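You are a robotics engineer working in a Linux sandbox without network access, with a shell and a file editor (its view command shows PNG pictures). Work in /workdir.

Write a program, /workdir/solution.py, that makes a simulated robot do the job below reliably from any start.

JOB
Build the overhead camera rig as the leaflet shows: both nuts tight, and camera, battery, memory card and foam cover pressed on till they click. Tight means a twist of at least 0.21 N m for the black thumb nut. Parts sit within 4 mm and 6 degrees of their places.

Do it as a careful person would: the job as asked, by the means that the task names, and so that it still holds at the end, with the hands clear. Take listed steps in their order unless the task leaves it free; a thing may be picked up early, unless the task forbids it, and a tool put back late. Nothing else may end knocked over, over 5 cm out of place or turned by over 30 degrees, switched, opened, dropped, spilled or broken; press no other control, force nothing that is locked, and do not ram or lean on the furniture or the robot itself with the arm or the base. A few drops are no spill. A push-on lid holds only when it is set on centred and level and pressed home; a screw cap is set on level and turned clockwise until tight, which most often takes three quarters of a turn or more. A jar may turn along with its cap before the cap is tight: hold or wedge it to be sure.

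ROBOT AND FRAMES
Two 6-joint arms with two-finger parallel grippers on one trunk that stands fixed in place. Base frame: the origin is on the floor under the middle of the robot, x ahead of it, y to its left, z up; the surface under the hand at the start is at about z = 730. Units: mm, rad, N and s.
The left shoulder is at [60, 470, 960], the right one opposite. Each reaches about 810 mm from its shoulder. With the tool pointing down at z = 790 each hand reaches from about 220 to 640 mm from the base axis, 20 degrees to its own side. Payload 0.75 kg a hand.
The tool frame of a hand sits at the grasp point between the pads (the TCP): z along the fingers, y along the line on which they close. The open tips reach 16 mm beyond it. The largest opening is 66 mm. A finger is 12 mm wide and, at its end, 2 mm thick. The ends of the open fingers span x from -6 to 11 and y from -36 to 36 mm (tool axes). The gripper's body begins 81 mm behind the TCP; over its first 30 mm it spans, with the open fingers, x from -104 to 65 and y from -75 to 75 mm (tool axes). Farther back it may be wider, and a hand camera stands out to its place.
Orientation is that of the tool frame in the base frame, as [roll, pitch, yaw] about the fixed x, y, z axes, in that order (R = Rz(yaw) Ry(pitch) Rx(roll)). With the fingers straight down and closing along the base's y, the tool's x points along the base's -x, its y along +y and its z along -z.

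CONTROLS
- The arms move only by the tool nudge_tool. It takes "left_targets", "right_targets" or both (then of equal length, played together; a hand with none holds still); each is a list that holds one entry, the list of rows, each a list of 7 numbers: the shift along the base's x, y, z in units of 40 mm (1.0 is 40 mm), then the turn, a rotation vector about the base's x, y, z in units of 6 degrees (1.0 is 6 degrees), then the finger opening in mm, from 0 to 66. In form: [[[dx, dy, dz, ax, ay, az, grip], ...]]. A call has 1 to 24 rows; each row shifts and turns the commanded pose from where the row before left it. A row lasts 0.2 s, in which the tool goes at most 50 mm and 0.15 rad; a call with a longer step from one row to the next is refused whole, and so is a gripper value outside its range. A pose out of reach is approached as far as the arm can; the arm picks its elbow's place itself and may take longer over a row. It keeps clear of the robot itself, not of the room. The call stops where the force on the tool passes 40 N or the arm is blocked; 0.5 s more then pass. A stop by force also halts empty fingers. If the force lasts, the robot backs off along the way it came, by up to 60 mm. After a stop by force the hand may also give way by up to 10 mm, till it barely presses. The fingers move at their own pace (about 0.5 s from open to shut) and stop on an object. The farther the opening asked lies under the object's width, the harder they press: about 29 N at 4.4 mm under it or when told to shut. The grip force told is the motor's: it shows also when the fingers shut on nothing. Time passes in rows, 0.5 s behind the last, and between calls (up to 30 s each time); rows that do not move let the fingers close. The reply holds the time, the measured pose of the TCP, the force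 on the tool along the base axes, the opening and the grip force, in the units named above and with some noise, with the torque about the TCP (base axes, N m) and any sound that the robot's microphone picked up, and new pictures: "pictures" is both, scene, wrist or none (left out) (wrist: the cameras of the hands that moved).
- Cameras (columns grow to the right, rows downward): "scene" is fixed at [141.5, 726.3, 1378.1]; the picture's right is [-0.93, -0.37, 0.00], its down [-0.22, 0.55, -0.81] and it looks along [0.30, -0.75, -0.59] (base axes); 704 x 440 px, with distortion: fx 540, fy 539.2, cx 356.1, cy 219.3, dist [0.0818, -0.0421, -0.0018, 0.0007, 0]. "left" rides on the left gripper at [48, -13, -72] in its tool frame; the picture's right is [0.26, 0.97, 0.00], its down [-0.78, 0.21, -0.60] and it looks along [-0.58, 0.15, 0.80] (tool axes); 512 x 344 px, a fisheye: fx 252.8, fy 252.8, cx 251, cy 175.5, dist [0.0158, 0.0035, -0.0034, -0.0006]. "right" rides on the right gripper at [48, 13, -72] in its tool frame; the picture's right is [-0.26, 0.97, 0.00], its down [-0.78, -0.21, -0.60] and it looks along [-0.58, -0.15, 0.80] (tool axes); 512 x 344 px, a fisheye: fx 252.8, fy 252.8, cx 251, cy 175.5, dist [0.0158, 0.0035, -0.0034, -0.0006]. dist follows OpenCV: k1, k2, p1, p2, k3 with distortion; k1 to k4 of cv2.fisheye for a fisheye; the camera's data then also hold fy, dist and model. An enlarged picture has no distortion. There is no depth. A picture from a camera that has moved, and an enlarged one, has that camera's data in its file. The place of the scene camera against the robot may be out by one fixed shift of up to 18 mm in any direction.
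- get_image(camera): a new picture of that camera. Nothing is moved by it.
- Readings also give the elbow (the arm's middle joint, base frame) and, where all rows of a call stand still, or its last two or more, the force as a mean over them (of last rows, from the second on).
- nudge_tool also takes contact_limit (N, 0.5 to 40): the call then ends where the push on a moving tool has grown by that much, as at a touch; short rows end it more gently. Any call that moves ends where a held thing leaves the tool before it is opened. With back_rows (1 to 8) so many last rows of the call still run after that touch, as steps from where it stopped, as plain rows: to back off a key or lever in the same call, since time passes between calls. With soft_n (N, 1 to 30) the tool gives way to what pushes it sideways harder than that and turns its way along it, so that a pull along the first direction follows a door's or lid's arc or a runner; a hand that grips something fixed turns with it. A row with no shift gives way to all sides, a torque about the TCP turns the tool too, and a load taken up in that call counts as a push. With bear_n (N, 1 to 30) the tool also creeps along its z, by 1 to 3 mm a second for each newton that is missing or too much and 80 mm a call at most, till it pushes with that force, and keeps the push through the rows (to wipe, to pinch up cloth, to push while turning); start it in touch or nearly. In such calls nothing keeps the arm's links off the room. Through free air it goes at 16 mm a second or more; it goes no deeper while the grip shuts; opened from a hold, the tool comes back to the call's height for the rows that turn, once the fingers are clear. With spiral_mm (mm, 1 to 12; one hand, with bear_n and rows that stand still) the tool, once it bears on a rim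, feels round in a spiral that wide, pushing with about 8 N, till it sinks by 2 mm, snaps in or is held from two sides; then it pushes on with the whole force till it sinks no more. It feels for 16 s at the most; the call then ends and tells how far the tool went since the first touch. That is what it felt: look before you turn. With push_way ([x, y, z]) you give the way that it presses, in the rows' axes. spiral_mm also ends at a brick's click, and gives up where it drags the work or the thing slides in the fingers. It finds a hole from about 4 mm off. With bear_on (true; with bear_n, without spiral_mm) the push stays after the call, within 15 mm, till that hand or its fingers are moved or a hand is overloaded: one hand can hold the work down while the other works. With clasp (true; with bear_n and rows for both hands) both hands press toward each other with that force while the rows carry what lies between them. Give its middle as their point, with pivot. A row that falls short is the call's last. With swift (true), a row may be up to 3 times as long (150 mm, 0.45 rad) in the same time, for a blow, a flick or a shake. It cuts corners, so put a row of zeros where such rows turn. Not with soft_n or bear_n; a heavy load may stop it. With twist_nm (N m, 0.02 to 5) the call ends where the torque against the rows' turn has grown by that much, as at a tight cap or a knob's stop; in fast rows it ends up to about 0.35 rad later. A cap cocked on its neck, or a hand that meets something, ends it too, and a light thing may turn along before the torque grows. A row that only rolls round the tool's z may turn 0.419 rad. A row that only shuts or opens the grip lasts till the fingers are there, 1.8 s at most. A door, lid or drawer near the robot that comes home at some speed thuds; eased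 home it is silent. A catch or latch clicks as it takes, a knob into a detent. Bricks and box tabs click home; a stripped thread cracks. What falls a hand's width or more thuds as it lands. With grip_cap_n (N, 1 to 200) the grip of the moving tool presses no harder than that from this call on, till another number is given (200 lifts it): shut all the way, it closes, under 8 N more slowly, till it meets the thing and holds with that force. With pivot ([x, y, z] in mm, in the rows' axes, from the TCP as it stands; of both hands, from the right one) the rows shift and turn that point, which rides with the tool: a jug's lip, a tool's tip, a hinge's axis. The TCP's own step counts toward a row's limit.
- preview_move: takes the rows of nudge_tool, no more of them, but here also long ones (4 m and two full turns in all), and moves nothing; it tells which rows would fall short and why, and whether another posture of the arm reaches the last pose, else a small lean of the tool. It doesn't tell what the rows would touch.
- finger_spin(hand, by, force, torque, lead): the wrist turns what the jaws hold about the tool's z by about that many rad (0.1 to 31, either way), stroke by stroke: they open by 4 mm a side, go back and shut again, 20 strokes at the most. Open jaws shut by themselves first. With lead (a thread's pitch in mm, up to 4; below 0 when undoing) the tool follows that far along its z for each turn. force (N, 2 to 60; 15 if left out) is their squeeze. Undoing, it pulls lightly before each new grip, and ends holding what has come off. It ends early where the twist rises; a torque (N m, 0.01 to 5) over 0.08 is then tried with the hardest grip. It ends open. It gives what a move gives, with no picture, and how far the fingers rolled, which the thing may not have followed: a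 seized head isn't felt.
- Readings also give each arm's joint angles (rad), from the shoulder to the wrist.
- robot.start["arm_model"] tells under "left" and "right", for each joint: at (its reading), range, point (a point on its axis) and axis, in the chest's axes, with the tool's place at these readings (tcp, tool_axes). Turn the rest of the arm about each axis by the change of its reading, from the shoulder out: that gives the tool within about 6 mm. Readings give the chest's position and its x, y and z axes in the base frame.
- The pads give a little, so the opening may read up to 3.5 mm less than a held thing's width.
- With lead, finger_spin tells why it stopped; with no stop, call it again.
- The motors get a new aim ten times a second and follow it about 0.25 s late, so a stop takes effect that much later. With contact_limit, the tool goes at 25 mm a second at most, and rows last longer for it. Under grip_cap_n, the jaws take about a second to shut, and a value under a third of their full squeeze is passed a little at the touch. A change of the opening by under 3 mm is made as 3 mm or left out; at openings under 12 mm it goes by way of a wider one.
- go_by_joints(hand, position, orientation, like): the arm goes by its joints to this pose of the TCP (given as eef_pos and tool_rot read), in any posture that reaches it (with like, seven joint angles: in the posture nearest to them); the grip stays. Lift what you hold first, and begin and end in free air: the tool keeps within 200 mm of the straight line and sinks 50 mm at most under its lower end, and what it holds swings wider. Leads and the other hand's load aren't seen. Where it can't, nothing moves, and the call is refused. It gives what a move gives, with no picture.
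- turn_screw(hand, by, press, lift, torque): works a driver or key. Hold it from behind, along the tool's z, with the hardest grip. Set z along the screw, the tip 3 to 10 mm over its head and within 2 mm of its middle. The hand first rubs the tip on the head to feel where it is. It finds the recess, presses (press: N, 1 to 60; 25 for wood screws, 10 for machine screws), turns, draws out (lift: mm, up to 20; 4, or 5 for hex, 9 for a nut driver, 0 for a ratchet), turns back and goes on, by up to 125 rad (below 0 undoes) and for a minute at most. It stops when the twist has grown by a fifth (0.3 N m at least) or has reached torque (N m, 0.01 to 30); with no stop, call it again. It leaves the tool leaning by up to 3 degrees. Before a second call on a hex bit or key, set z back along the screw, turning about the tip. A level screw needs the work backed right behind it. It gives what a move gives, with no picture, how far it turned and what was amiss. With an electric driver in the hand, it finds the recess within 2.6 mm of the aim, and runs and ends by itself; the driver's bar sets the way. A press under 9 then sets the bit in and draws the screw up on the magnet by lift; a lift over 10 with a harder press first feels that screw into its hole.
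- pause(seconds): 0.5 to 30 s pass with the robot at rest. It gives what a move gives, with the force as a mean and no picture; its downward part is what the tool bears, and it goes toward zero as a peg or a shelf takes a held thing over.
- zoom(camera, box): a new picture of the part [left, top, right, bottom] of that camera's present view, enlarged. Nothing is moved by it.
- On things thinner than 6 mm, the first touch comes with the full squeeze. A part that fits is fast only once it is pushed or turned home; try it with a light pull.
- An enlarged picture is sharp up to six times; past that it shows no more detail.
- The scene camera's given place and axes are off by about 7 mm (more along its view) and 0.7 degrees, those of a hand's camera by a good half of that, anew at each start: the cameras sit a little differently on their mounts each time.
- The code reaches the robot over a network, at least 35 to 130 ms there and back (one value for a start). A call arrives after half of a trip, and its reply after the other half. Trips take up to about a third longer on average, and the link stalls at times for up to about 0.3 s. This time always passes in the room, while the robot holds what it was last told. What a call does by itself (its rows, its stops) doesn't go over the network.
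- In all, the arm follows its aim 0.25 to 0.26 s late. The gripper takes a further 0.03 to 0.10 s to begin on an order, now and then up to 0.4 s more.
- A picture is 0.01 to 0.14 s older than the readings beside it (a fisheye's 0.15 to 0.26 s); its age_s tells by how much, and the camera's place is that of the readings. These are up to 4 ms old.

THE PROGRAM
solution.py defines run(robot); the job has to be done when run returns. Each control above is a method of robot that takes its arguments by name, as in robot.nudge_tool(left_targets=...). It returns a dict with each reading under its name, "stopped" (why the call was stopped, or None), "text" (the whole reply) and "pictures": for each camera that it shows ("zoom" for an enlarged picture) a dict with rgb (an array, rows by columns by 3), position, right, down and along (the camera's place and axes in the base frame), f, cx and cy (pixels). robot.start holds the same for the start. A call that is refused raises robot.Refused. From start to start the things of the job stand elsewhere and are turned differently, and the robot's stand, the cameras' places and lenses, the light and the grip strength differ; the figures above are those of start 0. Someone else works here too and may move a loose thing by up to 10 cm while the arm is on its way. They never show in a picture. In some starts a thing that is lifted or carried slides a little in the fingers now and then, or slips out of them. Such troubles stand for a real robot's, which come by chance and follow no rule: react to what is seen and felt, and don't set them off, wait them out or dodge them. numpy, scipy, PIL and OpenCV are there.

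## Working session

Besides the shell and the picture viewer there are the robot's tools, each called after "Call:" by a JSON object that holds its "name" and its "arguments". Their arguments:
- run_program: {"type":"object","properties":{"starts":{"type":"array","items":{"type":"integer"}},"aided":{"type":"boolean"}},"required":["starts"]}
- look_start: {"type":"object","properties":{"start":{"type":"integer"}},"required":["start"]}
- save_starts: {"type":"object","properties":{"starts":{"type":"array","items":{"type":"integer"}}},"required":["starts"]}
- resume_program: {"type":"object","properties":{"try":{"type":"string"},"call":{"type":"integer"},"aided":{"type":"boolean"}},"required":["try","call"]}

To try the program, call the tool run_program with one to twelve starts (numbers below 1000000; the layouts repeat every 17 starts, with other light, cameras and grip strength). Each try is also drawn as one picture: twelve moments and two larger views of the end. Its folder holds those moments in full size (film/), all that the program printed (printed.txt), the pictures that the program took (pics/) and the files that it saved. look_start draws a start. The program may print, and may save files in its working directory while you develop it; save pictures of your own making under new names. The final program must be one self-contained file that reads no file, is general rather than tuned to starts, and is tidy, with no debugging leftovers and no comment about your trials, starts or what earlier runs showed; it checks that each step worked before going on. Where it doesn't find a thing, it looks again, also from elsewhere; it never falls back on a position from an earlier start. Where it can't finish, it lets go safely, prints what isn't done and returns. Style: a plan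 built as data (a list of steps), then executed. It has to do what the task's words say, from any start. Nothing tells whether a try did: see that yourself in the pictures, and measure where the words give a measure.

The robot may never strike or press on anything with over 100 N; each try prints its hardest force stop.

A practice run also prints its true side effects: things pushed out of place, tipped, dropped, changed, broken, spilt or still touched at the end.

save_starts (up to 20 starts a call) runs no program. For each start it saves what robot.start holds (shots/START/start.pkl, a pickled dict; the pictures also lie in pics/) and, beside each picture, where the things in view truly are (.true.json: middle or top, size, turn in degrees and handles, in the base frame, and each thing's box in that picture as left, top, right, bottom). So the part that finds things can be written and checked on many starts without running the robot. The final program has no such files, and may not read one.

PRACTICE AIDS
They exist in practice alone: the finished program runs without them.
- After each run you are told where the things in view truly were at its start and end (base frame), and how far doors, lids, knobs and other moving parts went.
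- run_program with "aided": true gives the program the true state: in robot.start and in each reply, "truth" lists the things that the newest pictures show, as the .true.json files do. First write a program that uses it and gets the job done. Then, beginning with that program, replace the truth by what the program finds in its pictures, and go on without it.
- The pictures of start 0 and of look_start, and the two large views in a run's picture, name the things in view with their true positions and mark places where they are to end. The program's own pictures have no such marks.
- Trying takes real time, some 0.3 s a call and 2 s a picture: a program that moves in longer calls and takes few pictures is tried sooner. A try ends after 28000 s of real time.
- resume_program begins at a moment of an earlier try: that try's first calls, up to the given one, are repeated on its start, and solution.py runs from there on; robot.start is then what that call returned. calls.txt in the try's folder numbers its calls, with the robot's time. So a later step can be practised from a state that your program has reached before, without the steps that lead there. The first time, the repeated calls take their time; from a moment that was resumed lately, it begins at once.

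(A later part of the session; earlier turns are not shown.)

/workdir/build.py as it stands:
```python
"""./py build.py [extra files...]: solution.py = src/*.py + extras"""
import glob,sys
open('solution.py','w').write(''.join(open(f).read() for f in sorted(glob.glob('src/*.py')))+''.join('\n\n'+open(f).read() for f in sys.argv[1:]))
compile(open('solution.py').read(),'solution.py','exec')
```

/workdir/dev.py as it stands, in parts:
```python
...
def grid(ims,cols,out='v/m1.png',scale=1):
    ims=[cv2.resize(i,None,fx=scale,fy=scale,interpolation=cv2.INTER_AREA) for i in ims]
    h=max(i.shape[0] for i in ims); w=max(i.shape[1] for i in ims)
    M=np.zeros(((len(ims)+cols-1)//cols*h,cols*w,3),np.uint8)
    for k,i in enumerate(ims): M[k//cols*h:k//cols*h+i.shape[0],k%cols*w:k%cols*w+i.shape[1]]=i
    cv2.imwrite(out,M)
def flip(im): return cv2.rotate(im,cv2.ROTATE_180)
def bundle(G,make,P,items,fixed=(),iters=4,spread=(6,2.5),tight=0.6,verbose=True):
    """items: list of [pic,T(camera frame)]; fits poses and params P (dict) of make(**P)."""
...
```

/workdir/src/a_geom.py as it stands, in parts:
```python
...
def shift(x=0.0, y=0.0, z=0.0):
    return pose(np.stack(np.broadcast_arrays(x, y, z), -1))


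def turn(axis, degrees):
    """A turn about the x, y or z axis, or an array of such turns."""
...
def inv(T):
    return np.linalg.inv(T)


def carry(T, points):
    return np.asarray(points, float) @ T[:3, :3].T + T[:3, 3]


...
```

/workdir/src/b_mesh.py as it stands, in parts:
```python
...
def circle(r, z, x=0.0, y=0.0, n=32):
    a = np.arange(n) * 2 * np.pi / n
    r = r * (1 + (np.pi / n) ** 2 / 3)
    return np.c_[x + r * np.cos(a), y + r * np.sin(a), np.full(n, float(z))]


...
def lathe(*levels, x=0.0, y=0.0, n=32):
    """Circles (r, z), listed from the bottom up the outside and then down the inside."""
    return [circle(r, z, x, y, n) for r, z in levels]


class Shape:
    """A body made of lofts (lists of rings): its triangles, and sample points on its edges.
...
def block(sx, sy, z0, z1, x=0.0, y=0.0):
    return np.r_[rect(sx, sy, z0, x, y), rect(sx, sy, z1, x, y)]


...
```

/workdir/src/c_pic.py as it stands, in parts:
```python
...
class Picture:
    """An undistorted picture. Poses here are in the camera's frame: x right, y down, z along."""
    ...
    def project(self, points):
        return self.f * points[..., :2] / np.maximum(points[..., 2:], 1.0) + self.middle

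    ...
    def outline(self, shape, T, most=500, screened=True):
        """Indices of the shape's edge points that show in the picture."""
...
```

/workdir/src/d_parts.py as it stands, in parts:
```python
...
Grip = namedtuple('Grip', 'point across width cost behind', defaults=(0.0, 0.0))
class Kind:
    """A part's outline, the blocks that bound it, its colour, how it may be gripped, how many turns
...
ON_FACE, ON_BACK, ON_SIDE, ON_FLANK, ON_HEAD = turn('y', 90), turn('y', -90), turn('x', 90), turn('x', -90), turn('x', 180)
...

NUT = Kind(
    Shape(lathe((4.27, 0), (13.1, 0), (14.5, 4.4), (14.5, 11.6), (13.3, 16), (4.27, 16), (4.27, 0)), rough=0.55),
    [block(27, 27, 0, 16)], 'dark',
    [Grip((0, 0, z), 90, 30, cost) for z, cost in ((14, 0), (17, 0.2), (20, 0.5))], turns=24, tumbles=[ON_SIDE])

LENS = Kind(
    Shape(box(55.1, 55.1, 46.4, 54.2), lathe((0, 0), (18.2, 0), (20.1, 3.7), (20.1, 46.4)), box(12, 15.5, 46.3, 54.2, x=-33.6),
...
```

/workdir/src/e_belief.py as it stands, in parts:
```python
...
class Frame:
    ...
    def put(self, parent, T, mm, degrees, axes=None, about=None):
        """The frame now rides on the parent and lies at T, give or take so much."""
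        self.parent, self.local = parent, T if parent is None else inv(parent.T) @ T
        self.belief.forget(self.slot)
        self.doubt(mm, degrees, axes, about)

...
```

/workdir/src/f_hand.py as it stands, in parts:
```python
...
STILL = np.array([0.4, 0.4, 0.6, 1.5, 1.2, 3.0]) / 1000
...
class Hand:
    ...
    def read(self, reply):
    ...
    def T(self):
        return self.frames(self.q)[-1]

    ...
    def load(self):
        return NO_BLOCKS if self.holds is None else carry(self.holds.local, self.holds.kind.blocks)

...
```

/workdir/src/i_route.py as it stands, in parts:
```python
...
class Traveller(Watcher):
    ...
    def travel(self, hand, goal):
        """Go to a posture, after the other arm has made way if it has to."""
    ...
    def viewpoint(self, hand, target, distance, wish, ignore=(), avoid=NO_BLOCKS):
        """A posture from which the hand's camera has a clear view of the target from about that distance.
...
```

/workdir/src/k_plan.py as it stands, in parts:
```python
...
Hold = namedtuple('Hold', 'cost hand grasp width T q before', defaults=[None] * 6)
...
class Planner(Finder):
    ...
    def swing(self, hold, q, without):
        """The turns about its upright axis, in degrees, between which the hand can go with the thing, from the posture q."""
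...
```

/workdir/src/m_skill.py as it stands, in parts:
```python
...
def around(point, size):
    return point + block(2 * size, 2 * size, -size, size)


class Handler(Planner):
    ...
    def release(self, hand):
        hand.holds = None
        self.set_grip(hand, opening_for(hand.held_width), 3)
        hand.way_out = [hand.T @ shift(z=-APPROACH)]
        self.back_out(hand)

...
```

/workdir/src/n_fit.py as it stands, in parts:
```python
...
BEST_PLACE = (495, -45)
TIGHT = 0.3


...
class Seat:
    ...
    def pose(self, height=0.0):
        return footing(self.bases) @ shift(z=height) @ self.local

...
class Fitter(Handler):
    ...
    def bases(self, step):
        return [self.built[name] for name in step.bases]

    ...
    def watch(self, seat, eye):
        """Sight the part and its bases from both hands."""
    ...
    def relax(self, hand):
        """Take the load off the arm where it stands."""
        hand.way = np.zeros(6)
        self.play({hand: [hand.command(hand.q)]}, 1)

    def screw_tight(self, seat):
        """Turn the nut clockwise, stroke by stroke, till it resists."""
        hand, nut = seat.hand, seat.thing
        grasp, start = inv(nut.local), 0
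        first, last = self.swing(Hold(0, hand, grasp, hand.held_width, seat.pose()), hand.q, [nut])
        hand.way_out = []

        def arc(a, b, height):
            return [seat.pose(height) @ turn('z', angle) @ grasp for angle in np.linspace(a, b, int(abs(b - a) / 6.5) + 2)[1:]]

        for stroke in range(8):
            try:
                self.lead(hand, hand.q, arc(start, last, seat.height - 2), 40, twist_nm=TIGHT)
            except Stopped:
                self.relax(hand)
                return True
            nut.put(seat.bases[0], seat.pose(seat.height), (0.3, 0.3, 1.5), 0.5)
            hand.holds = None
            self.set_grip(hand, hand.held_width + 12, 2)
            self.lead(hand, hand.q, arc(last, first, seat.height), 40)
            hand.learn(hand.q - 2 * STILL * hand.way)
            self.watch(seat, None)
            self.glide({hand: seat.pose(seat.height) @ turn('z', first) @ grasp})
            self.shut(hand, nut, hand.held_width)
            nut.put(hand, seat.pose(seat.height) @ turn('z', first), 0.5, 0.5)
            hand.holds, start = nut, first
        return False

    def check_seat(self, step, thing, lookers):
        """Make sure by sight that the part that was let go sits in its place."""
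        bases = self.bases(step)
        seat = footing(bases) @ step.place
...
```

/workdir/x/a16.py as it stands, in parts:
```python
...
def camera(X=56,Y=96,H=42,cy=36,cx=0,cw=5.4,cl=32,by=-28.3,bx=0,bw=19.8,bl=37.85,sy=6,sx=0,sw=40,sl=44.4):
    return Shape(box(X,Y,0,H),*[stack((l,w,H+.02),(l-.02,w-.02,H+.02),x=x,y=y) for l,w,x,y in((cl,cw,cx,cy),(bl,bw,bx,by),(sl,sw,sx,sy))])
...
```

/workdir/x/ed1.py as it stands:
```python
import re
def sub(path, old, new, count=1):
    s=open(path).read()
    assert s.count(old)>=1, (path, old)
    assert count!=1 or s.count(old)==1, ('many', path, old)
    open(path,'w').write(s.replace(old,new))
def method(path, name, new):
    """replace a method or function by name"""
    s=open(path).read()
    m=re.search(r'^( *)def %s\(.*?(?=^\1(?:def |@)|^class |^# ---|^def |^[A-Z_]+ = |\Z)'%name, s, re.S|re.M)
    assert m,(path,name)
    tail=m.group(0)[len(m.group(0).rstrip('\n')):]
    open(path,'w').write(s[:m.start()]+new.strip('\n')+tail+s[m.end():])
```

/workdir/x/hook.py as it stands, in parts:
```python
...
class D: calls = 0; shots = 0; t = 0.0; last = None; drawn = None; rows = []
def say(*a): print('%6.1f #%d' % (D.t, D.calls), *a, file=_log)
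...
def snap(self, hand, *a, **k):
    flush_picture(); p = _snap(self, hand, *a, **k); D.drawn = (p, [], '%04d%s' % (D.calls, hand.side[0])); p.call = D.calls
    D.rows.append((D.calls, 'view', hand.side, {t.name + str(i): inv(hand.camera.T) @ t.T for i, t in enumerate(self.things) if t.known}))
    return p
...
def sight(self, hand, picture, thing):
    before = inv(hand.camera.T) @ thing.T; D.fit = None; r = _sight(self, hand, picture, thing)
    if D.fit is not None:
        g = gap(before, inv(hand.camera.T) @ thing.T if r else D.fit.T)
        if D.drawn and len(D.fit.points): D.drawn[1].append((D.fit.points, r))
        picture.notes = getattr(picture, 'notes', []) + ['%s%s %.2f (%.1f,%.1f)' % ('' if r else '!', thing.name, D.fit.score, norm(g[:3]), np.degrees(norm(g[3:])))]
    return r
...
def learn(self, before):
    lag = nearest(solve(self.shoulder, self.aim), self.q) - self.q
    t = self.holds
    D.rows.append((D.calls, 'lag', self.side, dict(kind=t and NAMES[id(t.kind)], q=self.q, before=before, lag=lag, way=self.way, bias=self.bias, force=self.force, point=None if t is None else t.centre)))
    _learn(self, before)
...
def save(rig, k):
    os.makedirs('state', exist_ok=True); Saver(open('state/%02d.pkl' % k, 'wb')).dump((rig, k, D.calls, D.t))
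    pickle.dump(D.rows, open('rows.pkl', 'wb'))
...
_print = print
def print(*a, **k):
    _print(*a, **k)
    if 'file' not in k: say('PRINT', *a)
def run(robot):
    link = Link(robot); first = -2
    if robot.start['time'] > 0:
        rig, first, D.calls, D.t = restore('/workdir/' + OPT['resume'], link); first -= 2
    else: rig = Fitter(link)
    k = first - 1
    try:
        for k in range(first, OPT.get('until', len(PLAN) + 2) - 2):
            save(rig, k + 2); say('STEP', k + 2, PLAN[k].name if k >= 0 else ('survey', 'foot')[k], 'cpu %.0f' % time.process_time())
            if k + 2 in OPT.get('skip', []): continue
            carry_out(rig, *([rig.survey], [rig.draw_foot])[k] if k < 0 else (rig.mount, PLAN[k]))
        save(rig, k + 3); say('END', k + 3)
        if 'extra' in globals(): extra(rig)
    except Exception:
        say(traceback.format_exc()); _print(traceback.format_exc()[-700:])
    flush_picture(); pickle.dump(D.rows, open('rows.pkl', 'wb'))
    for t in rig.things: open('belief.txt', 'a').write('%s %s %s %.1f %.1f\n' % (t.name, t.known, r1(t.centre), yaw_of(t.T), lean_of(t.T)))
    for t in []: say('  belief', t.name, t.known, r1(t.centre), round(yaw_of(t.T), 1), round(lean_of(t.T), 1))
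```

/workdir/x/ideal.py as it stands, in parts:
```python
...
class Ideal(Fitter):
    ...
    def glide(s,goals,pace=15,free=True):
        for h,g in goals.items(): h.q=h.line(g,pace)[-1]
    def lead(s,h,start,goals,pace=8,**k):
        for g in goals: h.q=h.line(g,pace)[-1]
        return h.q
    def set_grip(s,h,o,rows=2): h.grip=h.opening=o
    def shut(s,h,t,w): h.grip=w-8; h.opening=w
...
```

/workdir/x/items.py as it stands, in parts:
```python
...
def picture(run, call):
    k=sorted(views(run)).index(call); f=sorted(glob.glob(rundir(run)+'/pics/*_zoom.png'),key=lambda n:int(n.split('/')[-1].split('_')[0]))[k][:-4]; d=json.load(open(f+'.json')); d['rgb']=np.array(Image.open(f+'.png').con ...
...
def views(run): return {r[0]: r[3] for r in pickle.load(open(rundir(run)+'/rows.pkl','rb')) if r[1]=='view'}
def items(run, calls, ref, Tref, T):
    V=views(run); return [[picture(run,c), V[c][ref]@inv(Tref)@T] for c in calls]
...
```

View /workdir/v/m1.png

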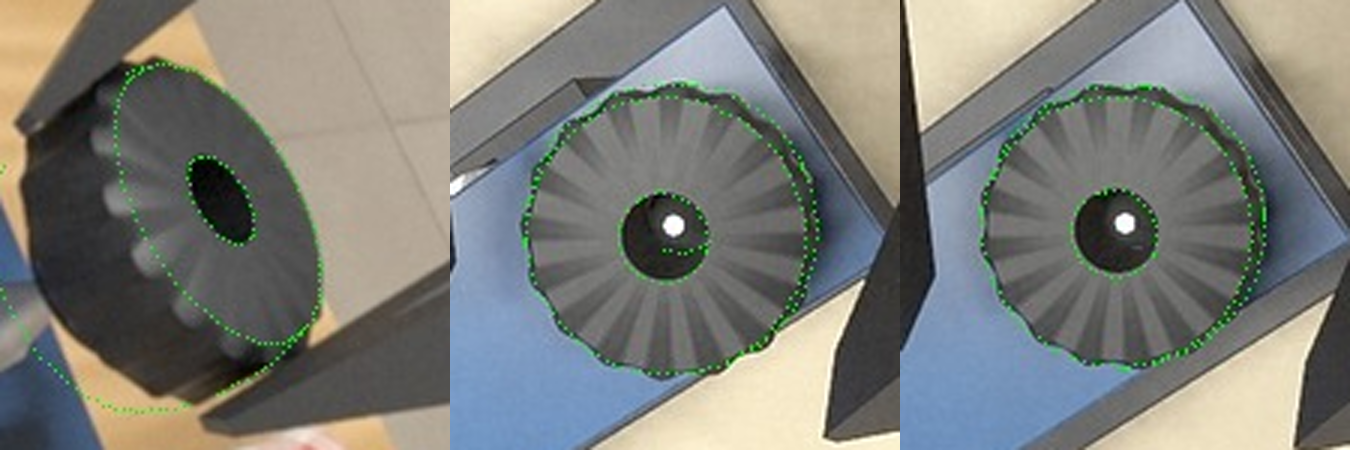

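```bash
cd /workdir && cat > x/e_nut.py <<'EOF'
def extra(rig):
    hand = rig.right; nut = rig.left.holds or [t for t in rig.things if t.kind is NUT][0]
    for el, d in ((0.0, 120), (-0.25, 120)):
        q = rig.viewpoint(hand, nut.centre, d, lambda c: 12 * np.abs(c[:, 2, 2] - el), rig.things)
        rig.travel(hand, q); p = rig.snap(hand, around(nut.centre, 22)); say('pic', hand.camera.T[:3, 2])
        rig.sight(hand, p, rig.built['left post'])
        cv2.imwrite('nut%d.png' % D.calls, p.rgb[..., ::-1]); pickle.dump((p.rgb, p.f, p.middle, inv(hand.camera.T) @ rig.built['left post'].T), open('nut%d.pkl' % D.calls, 'wb'))
EOF
cat > x/ed2.py <<'EOF'
exec(open('x/ed1.py').read())
sub('x/hook.py',"""        if 'extra' in globals(): extra(rig)
    except Exception:
        say(traceback.format_exc()); _print(traceback.format_exc()[-700:])
""","""    except Exception:
        say(traceback.format_exc()[-900:]); _print(traceback.format_exc()[-200:]); save(rig, 99)
    try:
        if 'extra' in globals(): extra(rig)
    except Exception:
        say(traceback.format_exc()[-900:])
""")
sub('x/hook.py',"save(rig, k + 3); say('END', k + 3)","save(rig, min(k + 3, 98)); say('END', k + 3)")
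sub('src/n_fit.py',"for stroke in range(8):","for stroke in range(1):")
EOF
./py x/ed2.py; ./py build.py x/hook.py x/e_nut.py
```

```text
(no output)
```

Call:
{"name": "resume_program", "arguments": {"try": "031_start3", "call": 468}}

```text
start 3: the program ran to its end; ended at 575 s after 32 calls; force stops 0; side effects: og nut0 is still touched; picture: runs/033_start3/film.png
truly, at the start (base frame, mm): rig foot middle [518.0, -70.0, 769.0], turned -90.0 degrees; rig post middle [588.0, 260.0, 854.0], turned -90.0 degrees; spacer sleeve middle [284.0, -42.0, 760.0], turned 157.0 degrees; light panel middle [482.0, 164.0, 767.0], turned 142.0 degrees; diffuser middle [363.0, 281.0, 778.0], turned -90.0 degrees; rig post middle [588.0, 180.0, 854.0], turned -90.0 degrees; spacer sleeve middle [290.0, -98.0, 760.0], turned 158.0 degrees; light panel middle [487.0, 282.0, 767.0], turned -76.0 degrees; diffuser middle [363.0, 231.0, 778.0], turned -90.0 degrees; camera bridge middle [368.0, -70.0, 769.0], turned -90.0 degrees; camera lens middle [482.0, -305.0, 773.0], turned -90.0 degrees; microphone middle [588.0, -310.0, 784.0], turned -90.0 degrees; black thumb nut middle [297.0, -174.0, 750.0], turned 136.0 degrees; black thumb nut middle [296.0, -320.0, 750.0], turned 163.0 degrees; film camera middle [480.0, -451.0, 763.0], turned 111.0 degrees; camera battery middle [588.0, -410.0, 771.0], turned -90.0 degrees
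truly, at the end (base frame, mm): rig foot middle [518.0, -70.0, 769.0], turned -90.0 degrees; rig post middle [519.0, 81.0, 859.0], turned -91.0 degrees; spacer sleeve middle [518.0, 80.0, 815.0], turned 180.0 degrees; light panel middle [518.0, -203.0, 858.0], turned 90.0 degrees; diffuser middle [517.0, 39.0, 869.0], turned -91.0 degrees; rig post middle [518.0, -219.0, 859.0], turned 180.0 degrees; spacer sleeve middle [518.0, -220.0, 815.0], turned -90.0 degrees; light panel middle [518.0, 65.0, 858.0], turned -91.0 degrees; diffuser middle [518.0, -178.0, 868.0], turned -90.0 degrees; camera bridge middle [519.0, -68.0, 955.0], turned -90.0 degrees; camera lens middle [482.0, -305.0, 773.0], turned -90.0 degrees; microphone middle [588.0, -310.0, 784.0], turned -90.0 degrees; black thumb nut middle [519.0, 81.0, 965.0], turned 119.0 degrees; black thumb nut middle [296.0, -320.0, 750.0], turned 163.0 degrees; film camera middle [480.0, -451.0, 763.0], turned 111.0 degrees; camera battery middle [588.0, -410.0, 771.0], turned -90.0 degrees
trouble: the left nut does not get tight
^^^^^^^^^^^^^^^^^^^^^^^^^^^^^^^^^^^^^^^^^^^^^^^^^^^^^^^^
  File "solution.py", line 2086, in carry_out
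    raise Lost('gave up after repeated trouble')
<run_path>.Lost: gave up after repeated trouble
```

```bash
cd /workdir && tail -8 runs/033_start3/log.txt | cut -c1-200; cat > x/p1.py <<'EOF'
from dev import *
grid([flip(cv2.imread(f)) for f in sorted(glob.glob('runs/033_start3/nut*.png'))],2,scale=1.2)
EOF
./py x/p1.py
```

```text
    return _wrapfunc(a, 'reshape', shape, order=order)
    return _wrapit(obj, method, *args, **kwds)
    result = getattr(arr, method)(*args, **kwds)
ValueError: cannot reshape array of size 1 into shape (6)
Traceback (most recent call last):
  File "/workdir/x/p1.py", line 2, in <module>
    grid([flip(cv2.imread(f)) for f in sorted(glob.glob('runs/033_start3/nut*.png'))],2,scale=1.2)
    ~~~~^^^^^^^^^^^^^^^^^^^^^^^^^^^^^^^^^^^^^^^^^^^^^^^^^^^^^^^^^^^^^^^^^^^^^^^^^^^^^^^^^^^^^^^^^^
  File "/workdir/dev.py", line 18, in grid
    h=max(i.shape[0] for i in ims); w=max(i.shape[1] for i in ims)
ValueError: max() iterable argument is empty
```

View /workdir/v/m1.png

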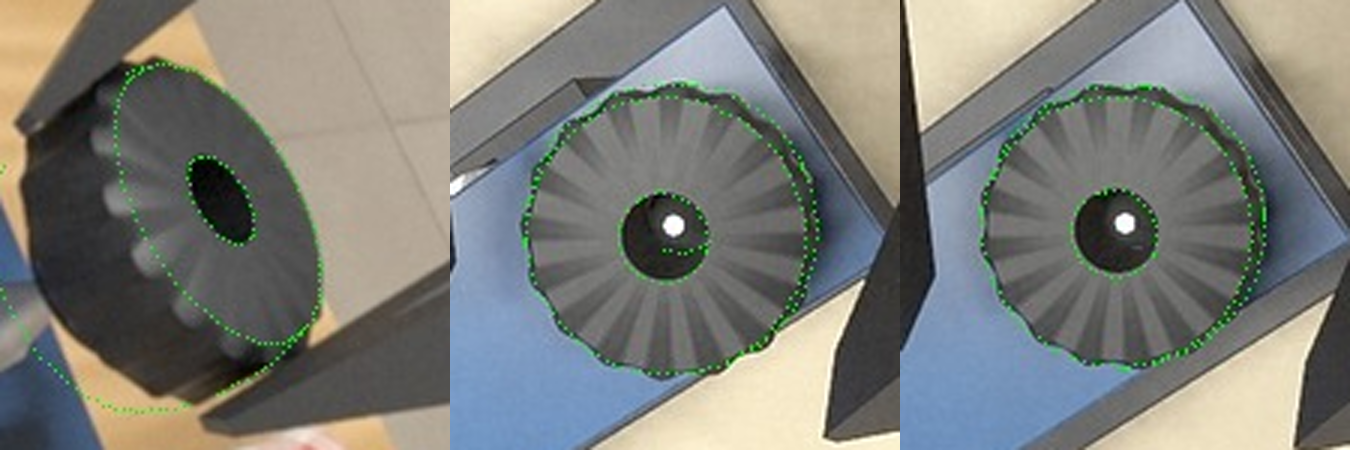

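```bash
cd /workdir && cat > x/e_nut.py <<'EOF'
def extra(rig):
    hand = rig.left; nut = hand.holds
    nut.put(rig.built['left post'], nut.T, 1, 1); rig.release(hand)
    for el, d in ((0.0, 110), (-0.35, 110), (-0.75, 110)):
        q = rig.viewpoint(hand, nut.centre, d, lambda c: 22 * np.abs(c[:, 2, 2] - el), rig.things)
        rig.travel(hand, q); p = rig.snap(hand, around(nut.centre, 18)); say('pic', hand.camera.T[:3, 2])
        cv2.imwrite('nut%d.png' % D.calls, p.rgb[..., ::-1]); pickle.dump((p.rgb, p.f, p.middle, inv(hand.camera.T) @ rig.built['left post'].T), open('nut%d.pkl' % D.calls, 'wb'))
EOF
echo '{"until": 12, "resume": "runs/033_start3/state/99.pkl"}' > opt.json; ./py build.py x/hook.py x/e_nut.py; tail -2 runs/033_start3/calls.txt | cut -c1-100; grep -c . runs/033_start3/calls.txt; grep Trace runs/033_start3/log.txt | head -1; tail -22 runs/033_start3/log.txt | head -4
```

```text
499 573.4 s nudge_tool
500 575.0 s nudge_tool
500
 575.0 #500 Traceback (most recent call last):
 575.0 #500 PRINT trouble: the left nut does not get tight
 575.0 #500 Traceback (most recent call last):
  File "solution.py", line 2230, in run
    carry_out(rig, *([rig.survey], [rig.draw_foot])[k] if k < 0 else (rig.mount, PLAN[k]))
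```

Call:
{"name": "resume_program", "arguments": {"try": "033_start3", "call": 500}}

```text
start 3: the program ran to its end; ended at 590 s after 8 calls; force stops 0; side effects: none; picture: runs/034_start3/film.png
truly, at the start (base frame, mm): rig foot middle [518.0, -70.0, 769.0], turned -90.0 degrees; rig post middle [588.0, 260.0, 854.0], turned -90.0 degrees; spacer sleeve middle [284.0, -42.0, 760.0], turned 157.0 degrees; light panel middle [482.0, 164.0, 767.0], turned 142.0 degrees; diffuser middle [363.0, 281.0, 778.0], turned -90.0 degrees; rig post middle [588.0, 180.0, 854.0], turned -90.0 degrees; spacer sleeve middle [290.0, -98.0, 760.0], turned 158.0 degrees; light panel middle [487.0, 282.0, 767.0], turned -76.0 degrees; diffuser middle [363.0, 231.0, 778.0], turned -90.0 degrees; camera bridge middle [368.0, -70.0, 769.0], turned -90.0 degrees; camera lens middle [482.0, -305.0, 773.0], turned -90.0 degrees; microphone middle [588.0, -310.0, 784.0], turned -90.0 degrees; black thumb nut middle [297.0, -174.0, 750.0], turned 136.0 degrees; black thumb nut middle [296.0, -320.0, 750.0], turned 163.0 degrees; film camera middle [480.0, -451.0, 763.0], turned 111.0 degrees; camera battery middle [588.0, -410.0, 771.0], turned -90.0 degrees
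truly, at the end (base frame, mm): rig foot middle [518.0, -70.0, 769.0], turned -90.0 degrees; rig post middle [518.0, 80.0, 859.0], turned -91.0 degrees; spacer sleeve middle [518.0, 80.0, 815.0], turned 180.0 degrees; light panel middle [518.0, -204.0, 858.0], turned 90.0 degrees; diffuser middle [517.0, 39.0, 869.0], turned -91.0 degrees; rig post middle [518.0, -219.0, 859.0], turned 180.0 degrees; spacer sleeve middle [518.0, -220.0, 815.0], turned -90.0 degrees; light panel middle [518.0, 64.0, 858.0], turned -91.0 degrees; diffuser middle [518.0, -178.0, 868.0], turned -90.0 degrees; camera bridge middle [518.0, -69.0, 955.0], turned -90.0 degrees; camera lens middle [482.0, -305.0, 773.0], turned -90.0 degrees; microphone middle [588.0, -310.0, 784.0], turned -90.0 degrees; black thumb nut middle [518.0, 80.0, 965.0], turned 120.0 degrees; black thumb nut middle [296.0, -320.0, 750.0], turned 163.0 degrees; film camera middle [480.0, -451.0, 763.0], turned 111.0 degrees; camera battery middle [588.0, -410.0, 771.0], turned -90.0 degrees
```

```bash
cd /workdir && tail -8 runs/034_start3/log.txt | cut -c1-200; sed -i 's/033/034/; s/,2,scale=1.2/,3,scale=0.9/' x/p1.py; ./py x/p1.py
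```

```text
 575.0 #500 END 99
 577.8 #502     glide l err [-0.5  0.8  2.  -0.4 -0.3  0.1] F [ 2.9 -2.9 -0.2]
 582.6 #504 pic [0.91 0.42 0.01]
 587.3 #506 pic [ 0.81 -0.47 -0.36]
 590.0 #508 pic [ 0.37 -0.54 -0.76]
```

View /workdir/v/m1.png

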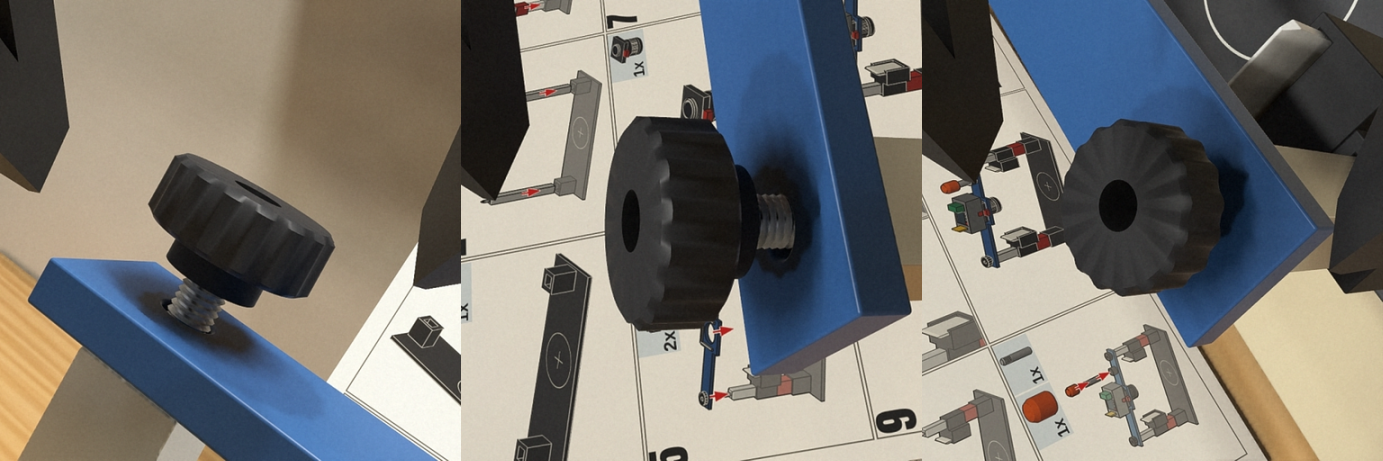

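```bash
cd /workdir && cat dev.py; cat x/m2.py | head -30; cat x/items.py
```

```text
"""dev helpers"""
import glob,pickle,json,sys,time
import numpy as np, cv2
np.set_printoptions(precision=2,suppress=True,linewidth=200)
def load(names,g):
    for n in names: exec(compile(open(n).read(),n,'exec'),g)
def cam_of(d):
    T=np.eye(4); R=np.array([d['right'],d['down'],d['along']]).T; u,s,v=np.linalg.svd(R); T[:3,:3]=u@v; T[:3,3]=d['position']; return T
def draw(pic,items,scale=1,bright=1.0):
    im=cv2.resize(np.clip(255*(pic.rgb[...,::-1]/255.)**(1/bright),0,255).astype(np.uint8),None,fx=scale,fy=scale,interpolation=cv2.INTER_CUBIC)
    for n,(sh,T) in enumerate(items):
        k=pic.outline(sh,T,900); P=sh.points[k]@T[:3,:3].T+T[:3,3]
        for u,v in (pic.project(P)+.5)*scale-.5: 
            if 0<=u<im.shape[1]-1 and 0<=v<im.shape[0]-1: im[int(round(v)),int(round(u))]=[(0,255,0),(255,0,255),(0,255,255),(255,255,0)][n%4]
    return im
def grid(ims,cols,out='v/m1.png',scale=1):
    ims=[cv2.resize(i,None,fx=scale,fy=scale,interpolation=cv2.INTER_AREA) for i in ims]
    h=max(i.shape[0] for i in ims); w=max(i.shape[1] for i in ims)
    M=np.zeros(((len(ims)+cols-1)//cols*h,cols*w,3),np.uint8)
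    for k,i in enumerate(ims): M[k//cols*h:k//cols*h+i.shape[0],k%cols*w:k%cols*w+i.shape[1]]=i
    cv2.imwrite(out,M)
def flip(im): return cv2.rotate(im,cv2.ROTATE_180)
def bundle(G,make,P,items,fixed=(),iters=4,spread=(6,2.5),tight=0.6,verbose=True):
    """items: list of [pic,T(camera frame)]; fits poses and params P (dict) of make(**P)."""
    P=dict(P); names=[k for k in P if k not in fixed]
    for it in range(iters):
        S=make(**P); D=[]
        for k in names:
            Q=dict(P); Q[k]+=1e-4; S2=make(**Q)
            D.append((S2.points-S.points)/1e-4 if S2.points.shape==S.points.shape else np.zeros_like(S.points))
        D=np.array(D); H=np.eye(len(names))*1.0; b=np.zeros(len(names)); sc=[]
        for item in items:
            pic,T=item[:2]
            if len(item)==2:
                f=pic.fit(S,T,G['spread_of'](T,spread[0],1)+G['spread_of'](T,0,spread[1],np.zeros(3))); item.append(0)
            else: f=pic.settle(S,T,T,G['spread_of'](T,2,1),4 if it<iters/2 else 0)
            item[1]=T=f.T; item[2]=f.score; sc.append(f.score)
            if f.score<0.25: continue
            k=pic.outline(S,T,900); px,n,J=pic.linearise(S,T,k)
            near=max(2,6-it); off,cl=pic.edges_near(px,n,near)
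            A=np.einsum('nj,mnj->nm',J[:,:3],D[:,k]@T[:3,:3].T)
            w=cl/(1+(off/max(tight,near-2))**2)**2
            Hp=J.T@(w[:,None]*J)+np.diag([.01]*3+[10]*3); B=J.T@(w[:,None]*A); Hi=np.linalg.inv(Hp)
            H+=A.T@(w[:,None]*A)-B.T@Hi@B; b+=A.T@(w*off)-B.T@Hi@(J.T@(w*off))
        d=np.linalg.solve(H,b)
        for k,x in zip(names,d): P[k]=float(P[k]+1.3*x)
    if verbose: print(', '.join(f'{k}={P[k]:.2f}' for k in names),'| scores',np.round(sc,2))
    return P
from x.items import *
V=views(25)
def post(w,b,bz,c,cz,h,r,zs,rt,top):
    return Shape(stack((0,0,0),(w-2*c,w-2*c,0),(w,w,cz),(w,w,h-bz),(w-2*b,w-2*b,h),(0,0,h)),lathe((r,h),(r,zs),(rt,top),(0,top),n=16))
its=[]
for key,calls in (('13',(49,53,55,58,59,62,75)),('14',(80,82,87,89,91,93,98,103,106,120))):
    for c in calls:
        nx=min(k for k in V if k>c)
        name=[k for k in V[c] if k.endswith('post'+key)][0]
        its.append([picture(25,c),V[c][name]@(shift(z=-5) if c in (75,120,49) else SAME)])
P=bundle(G,post,dict(w=20,b=3,bz=3,c=3,cz=3,h=190,r=3.8,zs=204,rt=1,top=214),its,iters=8,spread=(2.5,1),fixed=('top','w'))
S=post(**P); ims=[]
for it in its[:1]+its[6:9]+its[11:12]+its[-3:]:
    pic,T=it[:2]
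    for p in ((0,0,197),(0,0,0)):
        Q=carry(T,p); u,v=pic.project(Q)
        if Q[2]>0 and 0<u<512 and 0<v<512 and len(ims)<8:
            r=25*pic.f/Q[2]; s=300/(2*r); M=np.array([[s,0,150-s*u],[0,s,150-s*v]]); im=cv2.warpAffine(pic.rgb[...,::-1].copy(),M,(300,300),flags=cv2.INTER_CUBIC)
            for x,y in pic.project(carry(T,S.points[pic.outline(S,T,3000)]))*s+M[:,2]: cv2.circle(im,(int(x),int(y)),1,(0,255,0),-1)
            ims.append(flip(im))
grid(ims,4)
from dev import *
from PIL import Image
G=globals(); load(sorted(glob.glob('src/*.py')), G)
def rundir(n): return glob.glob('runs/%03d_*'%n)[0] if isinstance(n,int) else 'runs/'+n
def picture(run, call):
    k=sorted(views(run)).index(call); f=sorted(glob.glob(rundir(run)+'/pics/*_zoom.png'),key=lambda n:int(n.split('/')[-1].split('_')[0]))[k][:-4]; d=json.load(open(f+'.json')); d['rgb']=np.array(Image.open(f+'.png').convert('RGB')); return Picture(d)
import functools
@functools.cache
def views(run): return {r[0]: r[3] for r in pickle.load(open(rundir(run)+'/rows.pkl','rb')) if r[1]=='view'}
def items(run, calls, ref, Tref, T):
    V=views(run); return [[picture(run,c), V[c][ref]@inv(Tref)@T] for c in calls]
def show(S, its, cols=3, scale=1): grid([flip(draw(i[0],[(S,i[1])],bright=1.2)) for i in its],cols,scale=scale)
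def scale(run,its,calls,ref,Tref,point=(0,0,0)):
    V=views(run); A=[];b=[]
    for it,c in zip(its,calls):
        if it[2]<.5: continue
        C=Tref@inv(V[c][ref]); ray=C[:3,:3]@carry(it[1],point)
        A.append(np.c_[np.eye(3),-ray]); b.append(C[:3,3])
    x,res=np.linalg.lstsq(np.concatenate(A),np.concatenate(b),rcond=None)[:2]; print('point',x[:3],'scale %.3f'%x[3],'rms',np.sqrt(res/len(A)))
```

```bash
cd /workdir && cat > x/m3.py <<'EOF'
from x.items import *
def nut(rc,zc,r0,z0,r,z1,rt,top,rh):
    return Shape(lathe((rh,0),(rc,0),(rc,zc),(r0,zc),(r,z0),(r,z1),(rt,top),(rh,top),(rh,0)),rough=0.4)
its=[]
for f in sorted(glob.glob('runs/034_start3/nut*.pkl')):
    rgb,F,m,T=pickle.load(open(f,'rb')); its.append([Picture(dict(rgb=rgb,f=F,cx=m[0],cy=m[1])),T@shift(z=205)])
t0=[i[1] for i in its]
V=views(32)
for c in (482,488): its.append([picture(32,c),[v for k,v in V[c].items() if k.startswith('nut')][0]])
for c in (498,504,510): its.append([picture(32,c),V[c]['left post13']@shift(z=205)])
t0+=[i[1] for i in its[3:]]
P=bundle(G,nut,dict(rc=8,zc=4.5,r0=14,z0=5.3,r=14.7,z1=15,rt=14,top=16,rh=4.27),its,iters=10,spread=(2.5,1),fixed=('r','top'))
for i,T in zip(its,t0): print(np.round((i[1]-T)[:3,3],1), round(T[2,3]), np.round(carry(inv(T),i[1][:3,3]),1))
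S=nut(**P); ims=[]
for pic,T in [i[:2] for i in its[:6]]:
    Q=carry(T,(0,0,8)); u,v=pic.project(Q); r=19*pic.f/Q[2]; s=400/(2*r); M=np.array([[s,0,200-s*u],[0,s,200-s*v]]); im=cv2.warpAffine((255*(pic.rgb[...,::-1]/255.)**.7).astype(np.uint8),M,(400,400),flags=cv2.INTER_CUBIC)
    for x,y in pic.project(carry(T,S.points[pic.outline(S,T,3000)]))*s+M[:,2]: cv2.circle(im,(int(x),int(y)),1,(0,255,0),-1)
    ims.append(flip(im))
grid(ims,3)
EOF
./py x/m3.py
```

```text
rc=8.21, zc=4.91, r0=13.23, z0=5.51, z1=14.98, rt=13.56, rh=4.34 | scores [0.89 0.87 0.77 0.42 0.37 0.43 0.73 0.75]
[-1.2 -0.2 -2. ] 137 [-1.3 -1.9  0.4]
[-0.3  0.9 -1. ] 139 [-1.4 -0.3  0.1]
[ 0.8  1.  -0.4] 145 [-0.3 -0.9  0.9]
[8.3 1.3 0.1] 163 [-5.5 -3.5 -5.2]
[-8.1  2.6 -1.8] 170 [2.3 2.7 7.9]
[ 0.8 -9.8  1.7] 112 [ 7.7 -6.2 -0.2]
[-0.  -0.6 -0.7] 112 [ 0.5 -0.1  0.8]
[-1.2 -1.  -0.8] 112 [1.5 0.5 0.7]
```

View /workdir/v/m1.png

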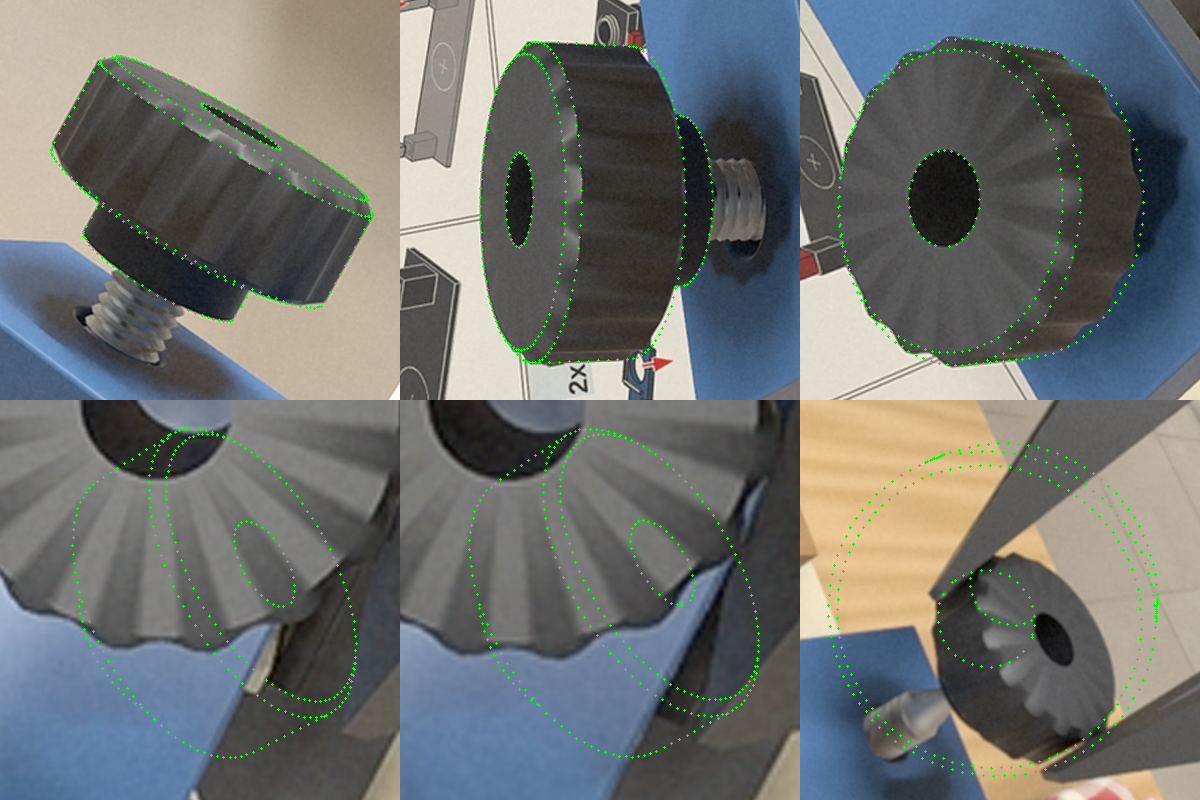

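```bash
cd /workdir && cat > x/ed2.py <<'EOF'
exec(open('x/ed1.py').read())
s=open('src/d_parts.py').read()
a=s.index('NUT = Kind('); b=s.index('LENS = Kind(')
open('src/d_parts.py','w').write(s[:a]+'''NUT = Kind(
    Shape(lathe((4.3, 0), (8.2, 0), (8.2, 4.9), (13.3, 4.9), (14.7, 5.6), (14.7, 15), (13.55, 16), (4.3, 16), (4.3, 0)), rough=0.4),
    [block(15, 15, 0, 5), block(27, 27, 5, 16)], 'dark',
    [Grip((0, 0, 10.5), 90, 29, cost, behind) for behind, cost in ((2, 0), (5, 0.1), (8, 0.3))], turns=24, tumbles=[ON_HEAD, ON_SIDE])

'''+s[b:])
sub('x/items.py',"k=sorted(views(run)).index(call);","k=sorted(views(run)).index(call)-len(views(run));")
method('src/n_fit.py','screw_tight','''
    def screw_tight(self, seat):
        """Turn the nut clockwise, stroke by stroke, till it resists; the strokes are slow where that is to be expected."""
        hand, nut = seat.hand, seat.thing
        grasp, start, height = inv(nut.local), 0, min(seat.height, THREAD + 1)
        first, last = self.swing(Hold(0, hand, hand.grasp, hand.held_width, seat.pose()), hand.q, [nut])
        hand.way_out = []

        def arc(a, b, z, degrees):
            return [seat.pose(z) @ turn('z', angle) @ grasp for angle in np.linspace(a, b, int(abs(b - a) / degrees) + 2)[1:]]

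        for stroke in range(int(10 * 360 / max(first - last, 20))):
            lower = height - PITCH * (start - last) / 360
            try:
                self.lead(hand, hand.q, arc(start, last, lower - 1.5, 6.5 if lower > 1.2 else 2.5), 40, twist_nm=TIGHT)
            except Stopped:
                self.relax(hand)
                return True
            grasp, start, height, hand.holds = hand.grasp, first, max(lower, 0), None
            nut.put(seat.bases[0], seat.pose(height), (0.3, 0.3, 1.5), 0.5)
            self.set_grip(hand, hand.held_width + 12, 2)
            self.lead(hand, hand.q, arc(last, first, height, 6.7), 40)
            hand.learn(hand.q - 2 * STILL * hand.way)
            if stroke % 3 == 0:
                self.watch(seat, None)
                self.glide({hand: seat.pose(height) @ turn('z', first) @ grasp})
            self.shut(hand, nut, hand.held_width)
            nut.put(hand, seat.pose(height) @ turn('z', first), 0.5, 0.5)
            hand.holds = nut
        return False
''')
sub('src/n_fit.py',"TIGHT = 0.3\n","THREAD, PITCH, TIGHT = 7.0, 1.25, 0.3\n")
EOF
./py x/ed2.py; echo '{"until": 12, "resume": "runs/031_start3/state/11.pkl"}' > opt.json && ./py build.py x/hook.py
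```

```text
(no output)
```

Call:
{"name": "resume_program", "arguments": {"try": "031_start3", "call": 468}}

```text
start 3: the program ran to its end; ended at 916 s after 220 calls; force stops 0; side effects: none; picture: runs/035_start3/film.png
truly, at the start (base frame, mm): rig foot middle [518.0, -70.0, 769.0], turned -90.0 degrees; rig post middle [588.0, 260.0, 854.0], turned -90.0 degrees; spacer sleeve middle [284.0, -42.0, 760.0], turned 157.0 degrees; light panel middle [482.0, 164.0, 767.0], turned 142.0 degrees; diffuser middle [363.0, 281.0, 778.0], turned -90.0 degrees; rig post middle [588.0, 180.0, 854.0], turned -90.0 degrees; spacer sleeve middle [290.0, -98.0, 760.0], turned 158.0 degrees; light panel middle [487.0, 282.0, 767.0], turned -76.0 degrees; diffuser middle [363.0, 231.0, 778.0], turned -90.0 degrees; camera bridge middle [368.0, -70.0, 769.0], turned -90.0 degrees; camera lens middle [482.0, -305.0, 773.0], turned -90.0 degrees; microphone middle [588.0, -310.0, 784.0], turned -90.0 degrees; black thumb nut middle [297.0, -174.0, 750.0], turned 136.0 degrees; black thumb nut middle [296.0, -320.0, 750.0], turned 163.0 degrees; film camera middle [480.0, -451.0, 763.0], turned 111.0 degrees; camera battery middle [588.0, -410.0, 771.0], turned -90.0 degrees
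truly, at the end (base frame, mm): rig foot middle [518.0, -70.0, 769.0], turned -90.0 degrees; rig post middle [518.0, 80.0, 859.0], turned -91.0 degrees; spacer sleeve middle [518.0, 80.0, 815.0], turned 179.0 degrees; light panel middle [518.0, -204.0, 858.0], turned 90.0 degrees; diffuser middle [517.0, 39.0, 869.0], turned -91.0 degrees; rig post middle [518.0, -219.0, 859.0], turned -180.0 degrees; spacer sleeve middle [518.0, -220.0, 815.0], turned -90.0 degrees; light panel middle [518.0, 64.0, 858.0], turned -91.0 degrees; diffuser middle [517.0, -178.0, 869.0], turned -90.0 degrees; camera bridge middle [517.0, -70.0, 955.0], turned -90.0 degrees; camera lens middle [482.0, -305.0, 773.0], turned -90.0 degrees; microphone middle [588.0, -310.0, 784.0], turned -90.0 degrees; black thumb nut middle [518.0, 80.0, 958.0], turned 114.0 degrees; black thumb nut middle [296.0, -320.0, 750.0], turned 163.0 degrees; film camera middle [480.0, -451.0, 763.0], turned 111.0 degrees; camera battery middle [588.0, -410.0, 771.0], turned -90.0 degrees
```

```bash
cd /workdir; head -30 runs/035_start3/log.txt | cut -c1-170; echo ...; grep -E "watch" runs/035_start3/log.txt | awk '{printf "%s ", $5}'; echo;  tail -32 runs/035_start3/log.txt | cut -c1-200
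```

```text
 531.0 #468 STEP 11 left nut cpu 0
 531.0 #468   pick nut at [ 293.6 -173.   741.8]: left tilt -45 at [ 5.7  0.  16.2] w29 cost 1.7
 536.1 #470     look l nut 0.78 (1.3,0.1)
 537.4 #471     glide l err [-0.9  0.3  0.6  0.  -0.3  0.4] F [-1.7  3.1  1.4]
 537.4 #472     look l nut 0.81 (0.7,0.1)
 538.7 #473     glide l err [-0.5  0.3  0.8  0.1 -0.   0.2] F [-2.   4.   2.5]
 540.3 #474     shut 27.9 (w 29) force 32.5
 541.7 #475     glide l err [-1.3  1.8 -6.6  0.2  0.3  0. ] F [ 2.1 -4.1 -1.4]
 541.7 #476     hold l open 27.9 0.81 0.81 moved [-0.   0.3 -0. ] [ 0.3  0.4 -0.8]
 541.7 #476   insert left tilt -45 at [ 0.3  5.7 16.1] w29 cost 3.6
 546.3 #478     hold l open 27.9 0.84 0.85 moved [-0.   0.1 -0. ] [-0.  -0.  -0.1]
 549.3 #480     look l nut 0.83 (0.0,0.0)
 549.3 #481     look r nut 0.80 (3.2,0.5)
 549.3 #481    watch h 13.3 error [2.67 0.21]
 550.6 #482     glide l err [ 1.2  0.4  1.5  0.3 -0.1 -0.1] F [ 4.3 -3.1  0.4]
 550.6 #483     look l nut 0.84 (0.1,0.1)
 550.6 #484     look r nut 0.81 (0.4,0.2)
 550.6 #484    watch h 8.5 error [2.22 0.5 ]
 551.8 #485     glide l err [-0.6 -0.5  0.4  0.3  0.1 -0.1] F [ 5.3 -2.2  0. ]
 551.8 #486     look l nut 0.83 (0.0,0.1)
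 551.8 #487     look r nut 0.79 (0.4,0.1)
 551.8 #487    watch h 4.9 error [0.3  0.38]
 551.8 #487    slide from 20.9 error [0.3  0.38]
 551.8 #487    lowest -3.0
 552.9 #488     lead1 z 984.3 err [ 0.   0.9 -0.7 -0.2 -0.2 -0.3] F [ 2.5 -0.6  0.6] M [ 0.06  0.02 -0.02]
 553.6 #489     lead1 z 980.8 err [-0.1  1.4  0.2 -0.  -0.2 -0.1] F [-0.4  0.5  0.7] M [ 0.02  0.07 -0.07]
 554.4 #490     lead1 z 977.3 err [-0.1  1.7  0.2  0.  -0.4 -0.4] F [ 0.2 -0.4  2. ] M [ 0.04  0.08 -0.11]
 554.4 #490    slid True to 10.6 error [1.69 0.38]
 560.6 #492     lead2 z 973.4 err [-0.2  1.   1.7 -0.4  0.1  0.4] F [-4.8  2.5  1. ] M [0.04 0.05 0.05]
 564.6 #494     lead9 z 974.9 err [-1.  -0.2 -1.2  0.1  0.2 -0.2] F [ 3.7 -1.7 -0.8] M [0.03 0.06 0.  ]
...
13.3 8.5 4.9 -8.2 -8.3 -9.3 -9.5 -10.4 -10.7 -11.3 -12.0 -12.7 -12.8 -13.7 -14.2 -14.4 -15.4 
 839.3 #652     lead9 z 967.0 err [-0.3 -1.7  2.4 -0.5 -0.6  0.4] F [-4.7  1.   0.8] M [-0.06 -0.04  0.08]
 843.3 #654     lead9 z 968.5 err [-0.7 -0.1  0.  -0.3  0.1 -0. ] F [ 3.9 -1.3 -0.3] M [ 0.03  0.07 -0.05]
 844.9 #655     shut 28.9 (w 29) force 33.1
 847.3 #656     lead9 z 966.8 err [-0.5 -1.3  1.7 -0.2 -0.7  0.5] F [-3.5  0.4  1.1] M [-0.15 -0.05  0.05]
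 851.2 #658     lead9 z 968.3 err [ 0.2 -0.2 -0.4  0.1  0.1 -0.2] F [ 3.6 -2.9 -0.4] M [ 0.02  0.05 -0.02]
 852.8 #659     shut 28.9 (w 29) force 26.5
 855.4 #660     lead9 z 966.6 err [-0.1 -0.9  1.2 -0.1 -0.8 -0. ] F [-2.7  0.3  0.2] M [-0.08 -0.12  0.09]
 859.0 #662     lead9 z 968.1 err [-0.1 -1.  -0.6  0.  -0.2 -0. ] F [ 4.2 -1.2 -0.6] M [ 0.05  0.05 -0.02]
 859.0 #663     look l nut 0.76 (1.1,0.2)
 859.0 #663    watch h -14.4 error [0.21 0.19]
 859.9 #664     glide l err [ 0.8  0.3 -0.7  0.1 -0.3  0.2] F [ 1.7 -0.7 -0.5]
 861.7 #665     shut 28.1 (w 29) force 32.3
 867.5 #666     lead22 z 966.5 err [-1.1 -1.9  3.1 -0.3 -0.5  0.1] F [-4.3  0.7 -0.1] M [-0.22 -0.02  0.09]
 871.5 #668     lead9 z 967.9 err [-1.4 -1.1  0.4 -0.1 -0.   0.2] F [ 3.1 -1.6 -0.4] M [0.06 0.07 0.  ]
 873.0 #669     shut 28.1 (w 29) force 32.2
 878.0 #670     lead22 z 966.3 err [-0.3 -1.2  2.4 -0.4 -0.4  0.2] F [-4.6  2.1  0.2] M [-0.04 -0.04  0.1 ]
 882.0 #672     lead9 z 967.7 err [ 0.1 -0.6 -0.2 -0.1  0.3 -0.2] F [ 4.1 -2.4 -1.4] M [ 0.02  0.05 -0.01]
 883.8 #673     shut 28.9 (w 29) force 32.9
 888.8 #674     lead22 z 966.1 err [-0.4 -0.5  2.6 -0.5 -0.6  0. ] F [-4.8  0.7  0.8] M [ 0.05 -0.15  0.11]
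 892.6 #676     lead9 z 967.5 err [ 0.5  0.   1.  -0.1  0.2 -0. ] F [ 3.5 -1.7 -1.3] M [ 0.01  0.09 -0.05]
 892.6 #677     look l nut 0.72 (0.3,0.0)
 892.6 #677    watch h -15.4 error [0.07 0.05]
 893.5 #678     glide l err [ 0.7  0.6  0.8  0.1 -0.  -0.1] F [ 2.9 -2.5 -0.6]
 895.1 #679     shut 28.9 (w 29) force 26.7
 900.1 #680     lead22 z 965.9 err [-0.4 -2.   3.  -0.2 -0.7  0.4] F [-3.9  0.3  0.8] M [-0.11 -0.09  0.13]
 903.9 #682     lead9 z 967.4 err [ 0.   0.7  0.4 -0.1  0.2 -0.1] F [ 3.1 -2.5 -0.3] M [ 0.01  0.1  -0.02]
 905.5 #683     shut 28.5 (w 29) force 32.8
 911.6 #684   REPLY stopped in row 14 (left hand): the torque grew by the amount asked; the commanded pose is now the measured one []
 915.4 #687     glide l err [ 5.5 -0.1  9.8 -0.6 -1.4  0.8] F [ 3.8 -1.8 -0.3]
 915.4 #688    seat worth {0: 0.78, 5: 0.67, 10: 0.59, 15: 0.48, 21: 0.43, 28: 0.44} left nut 0.78 (1.0,0.6)
 915.4 #688   placed: off [-0.   0.   0.5 -0.3  0.4 -0. ]
 915.4 #688 END 12
```

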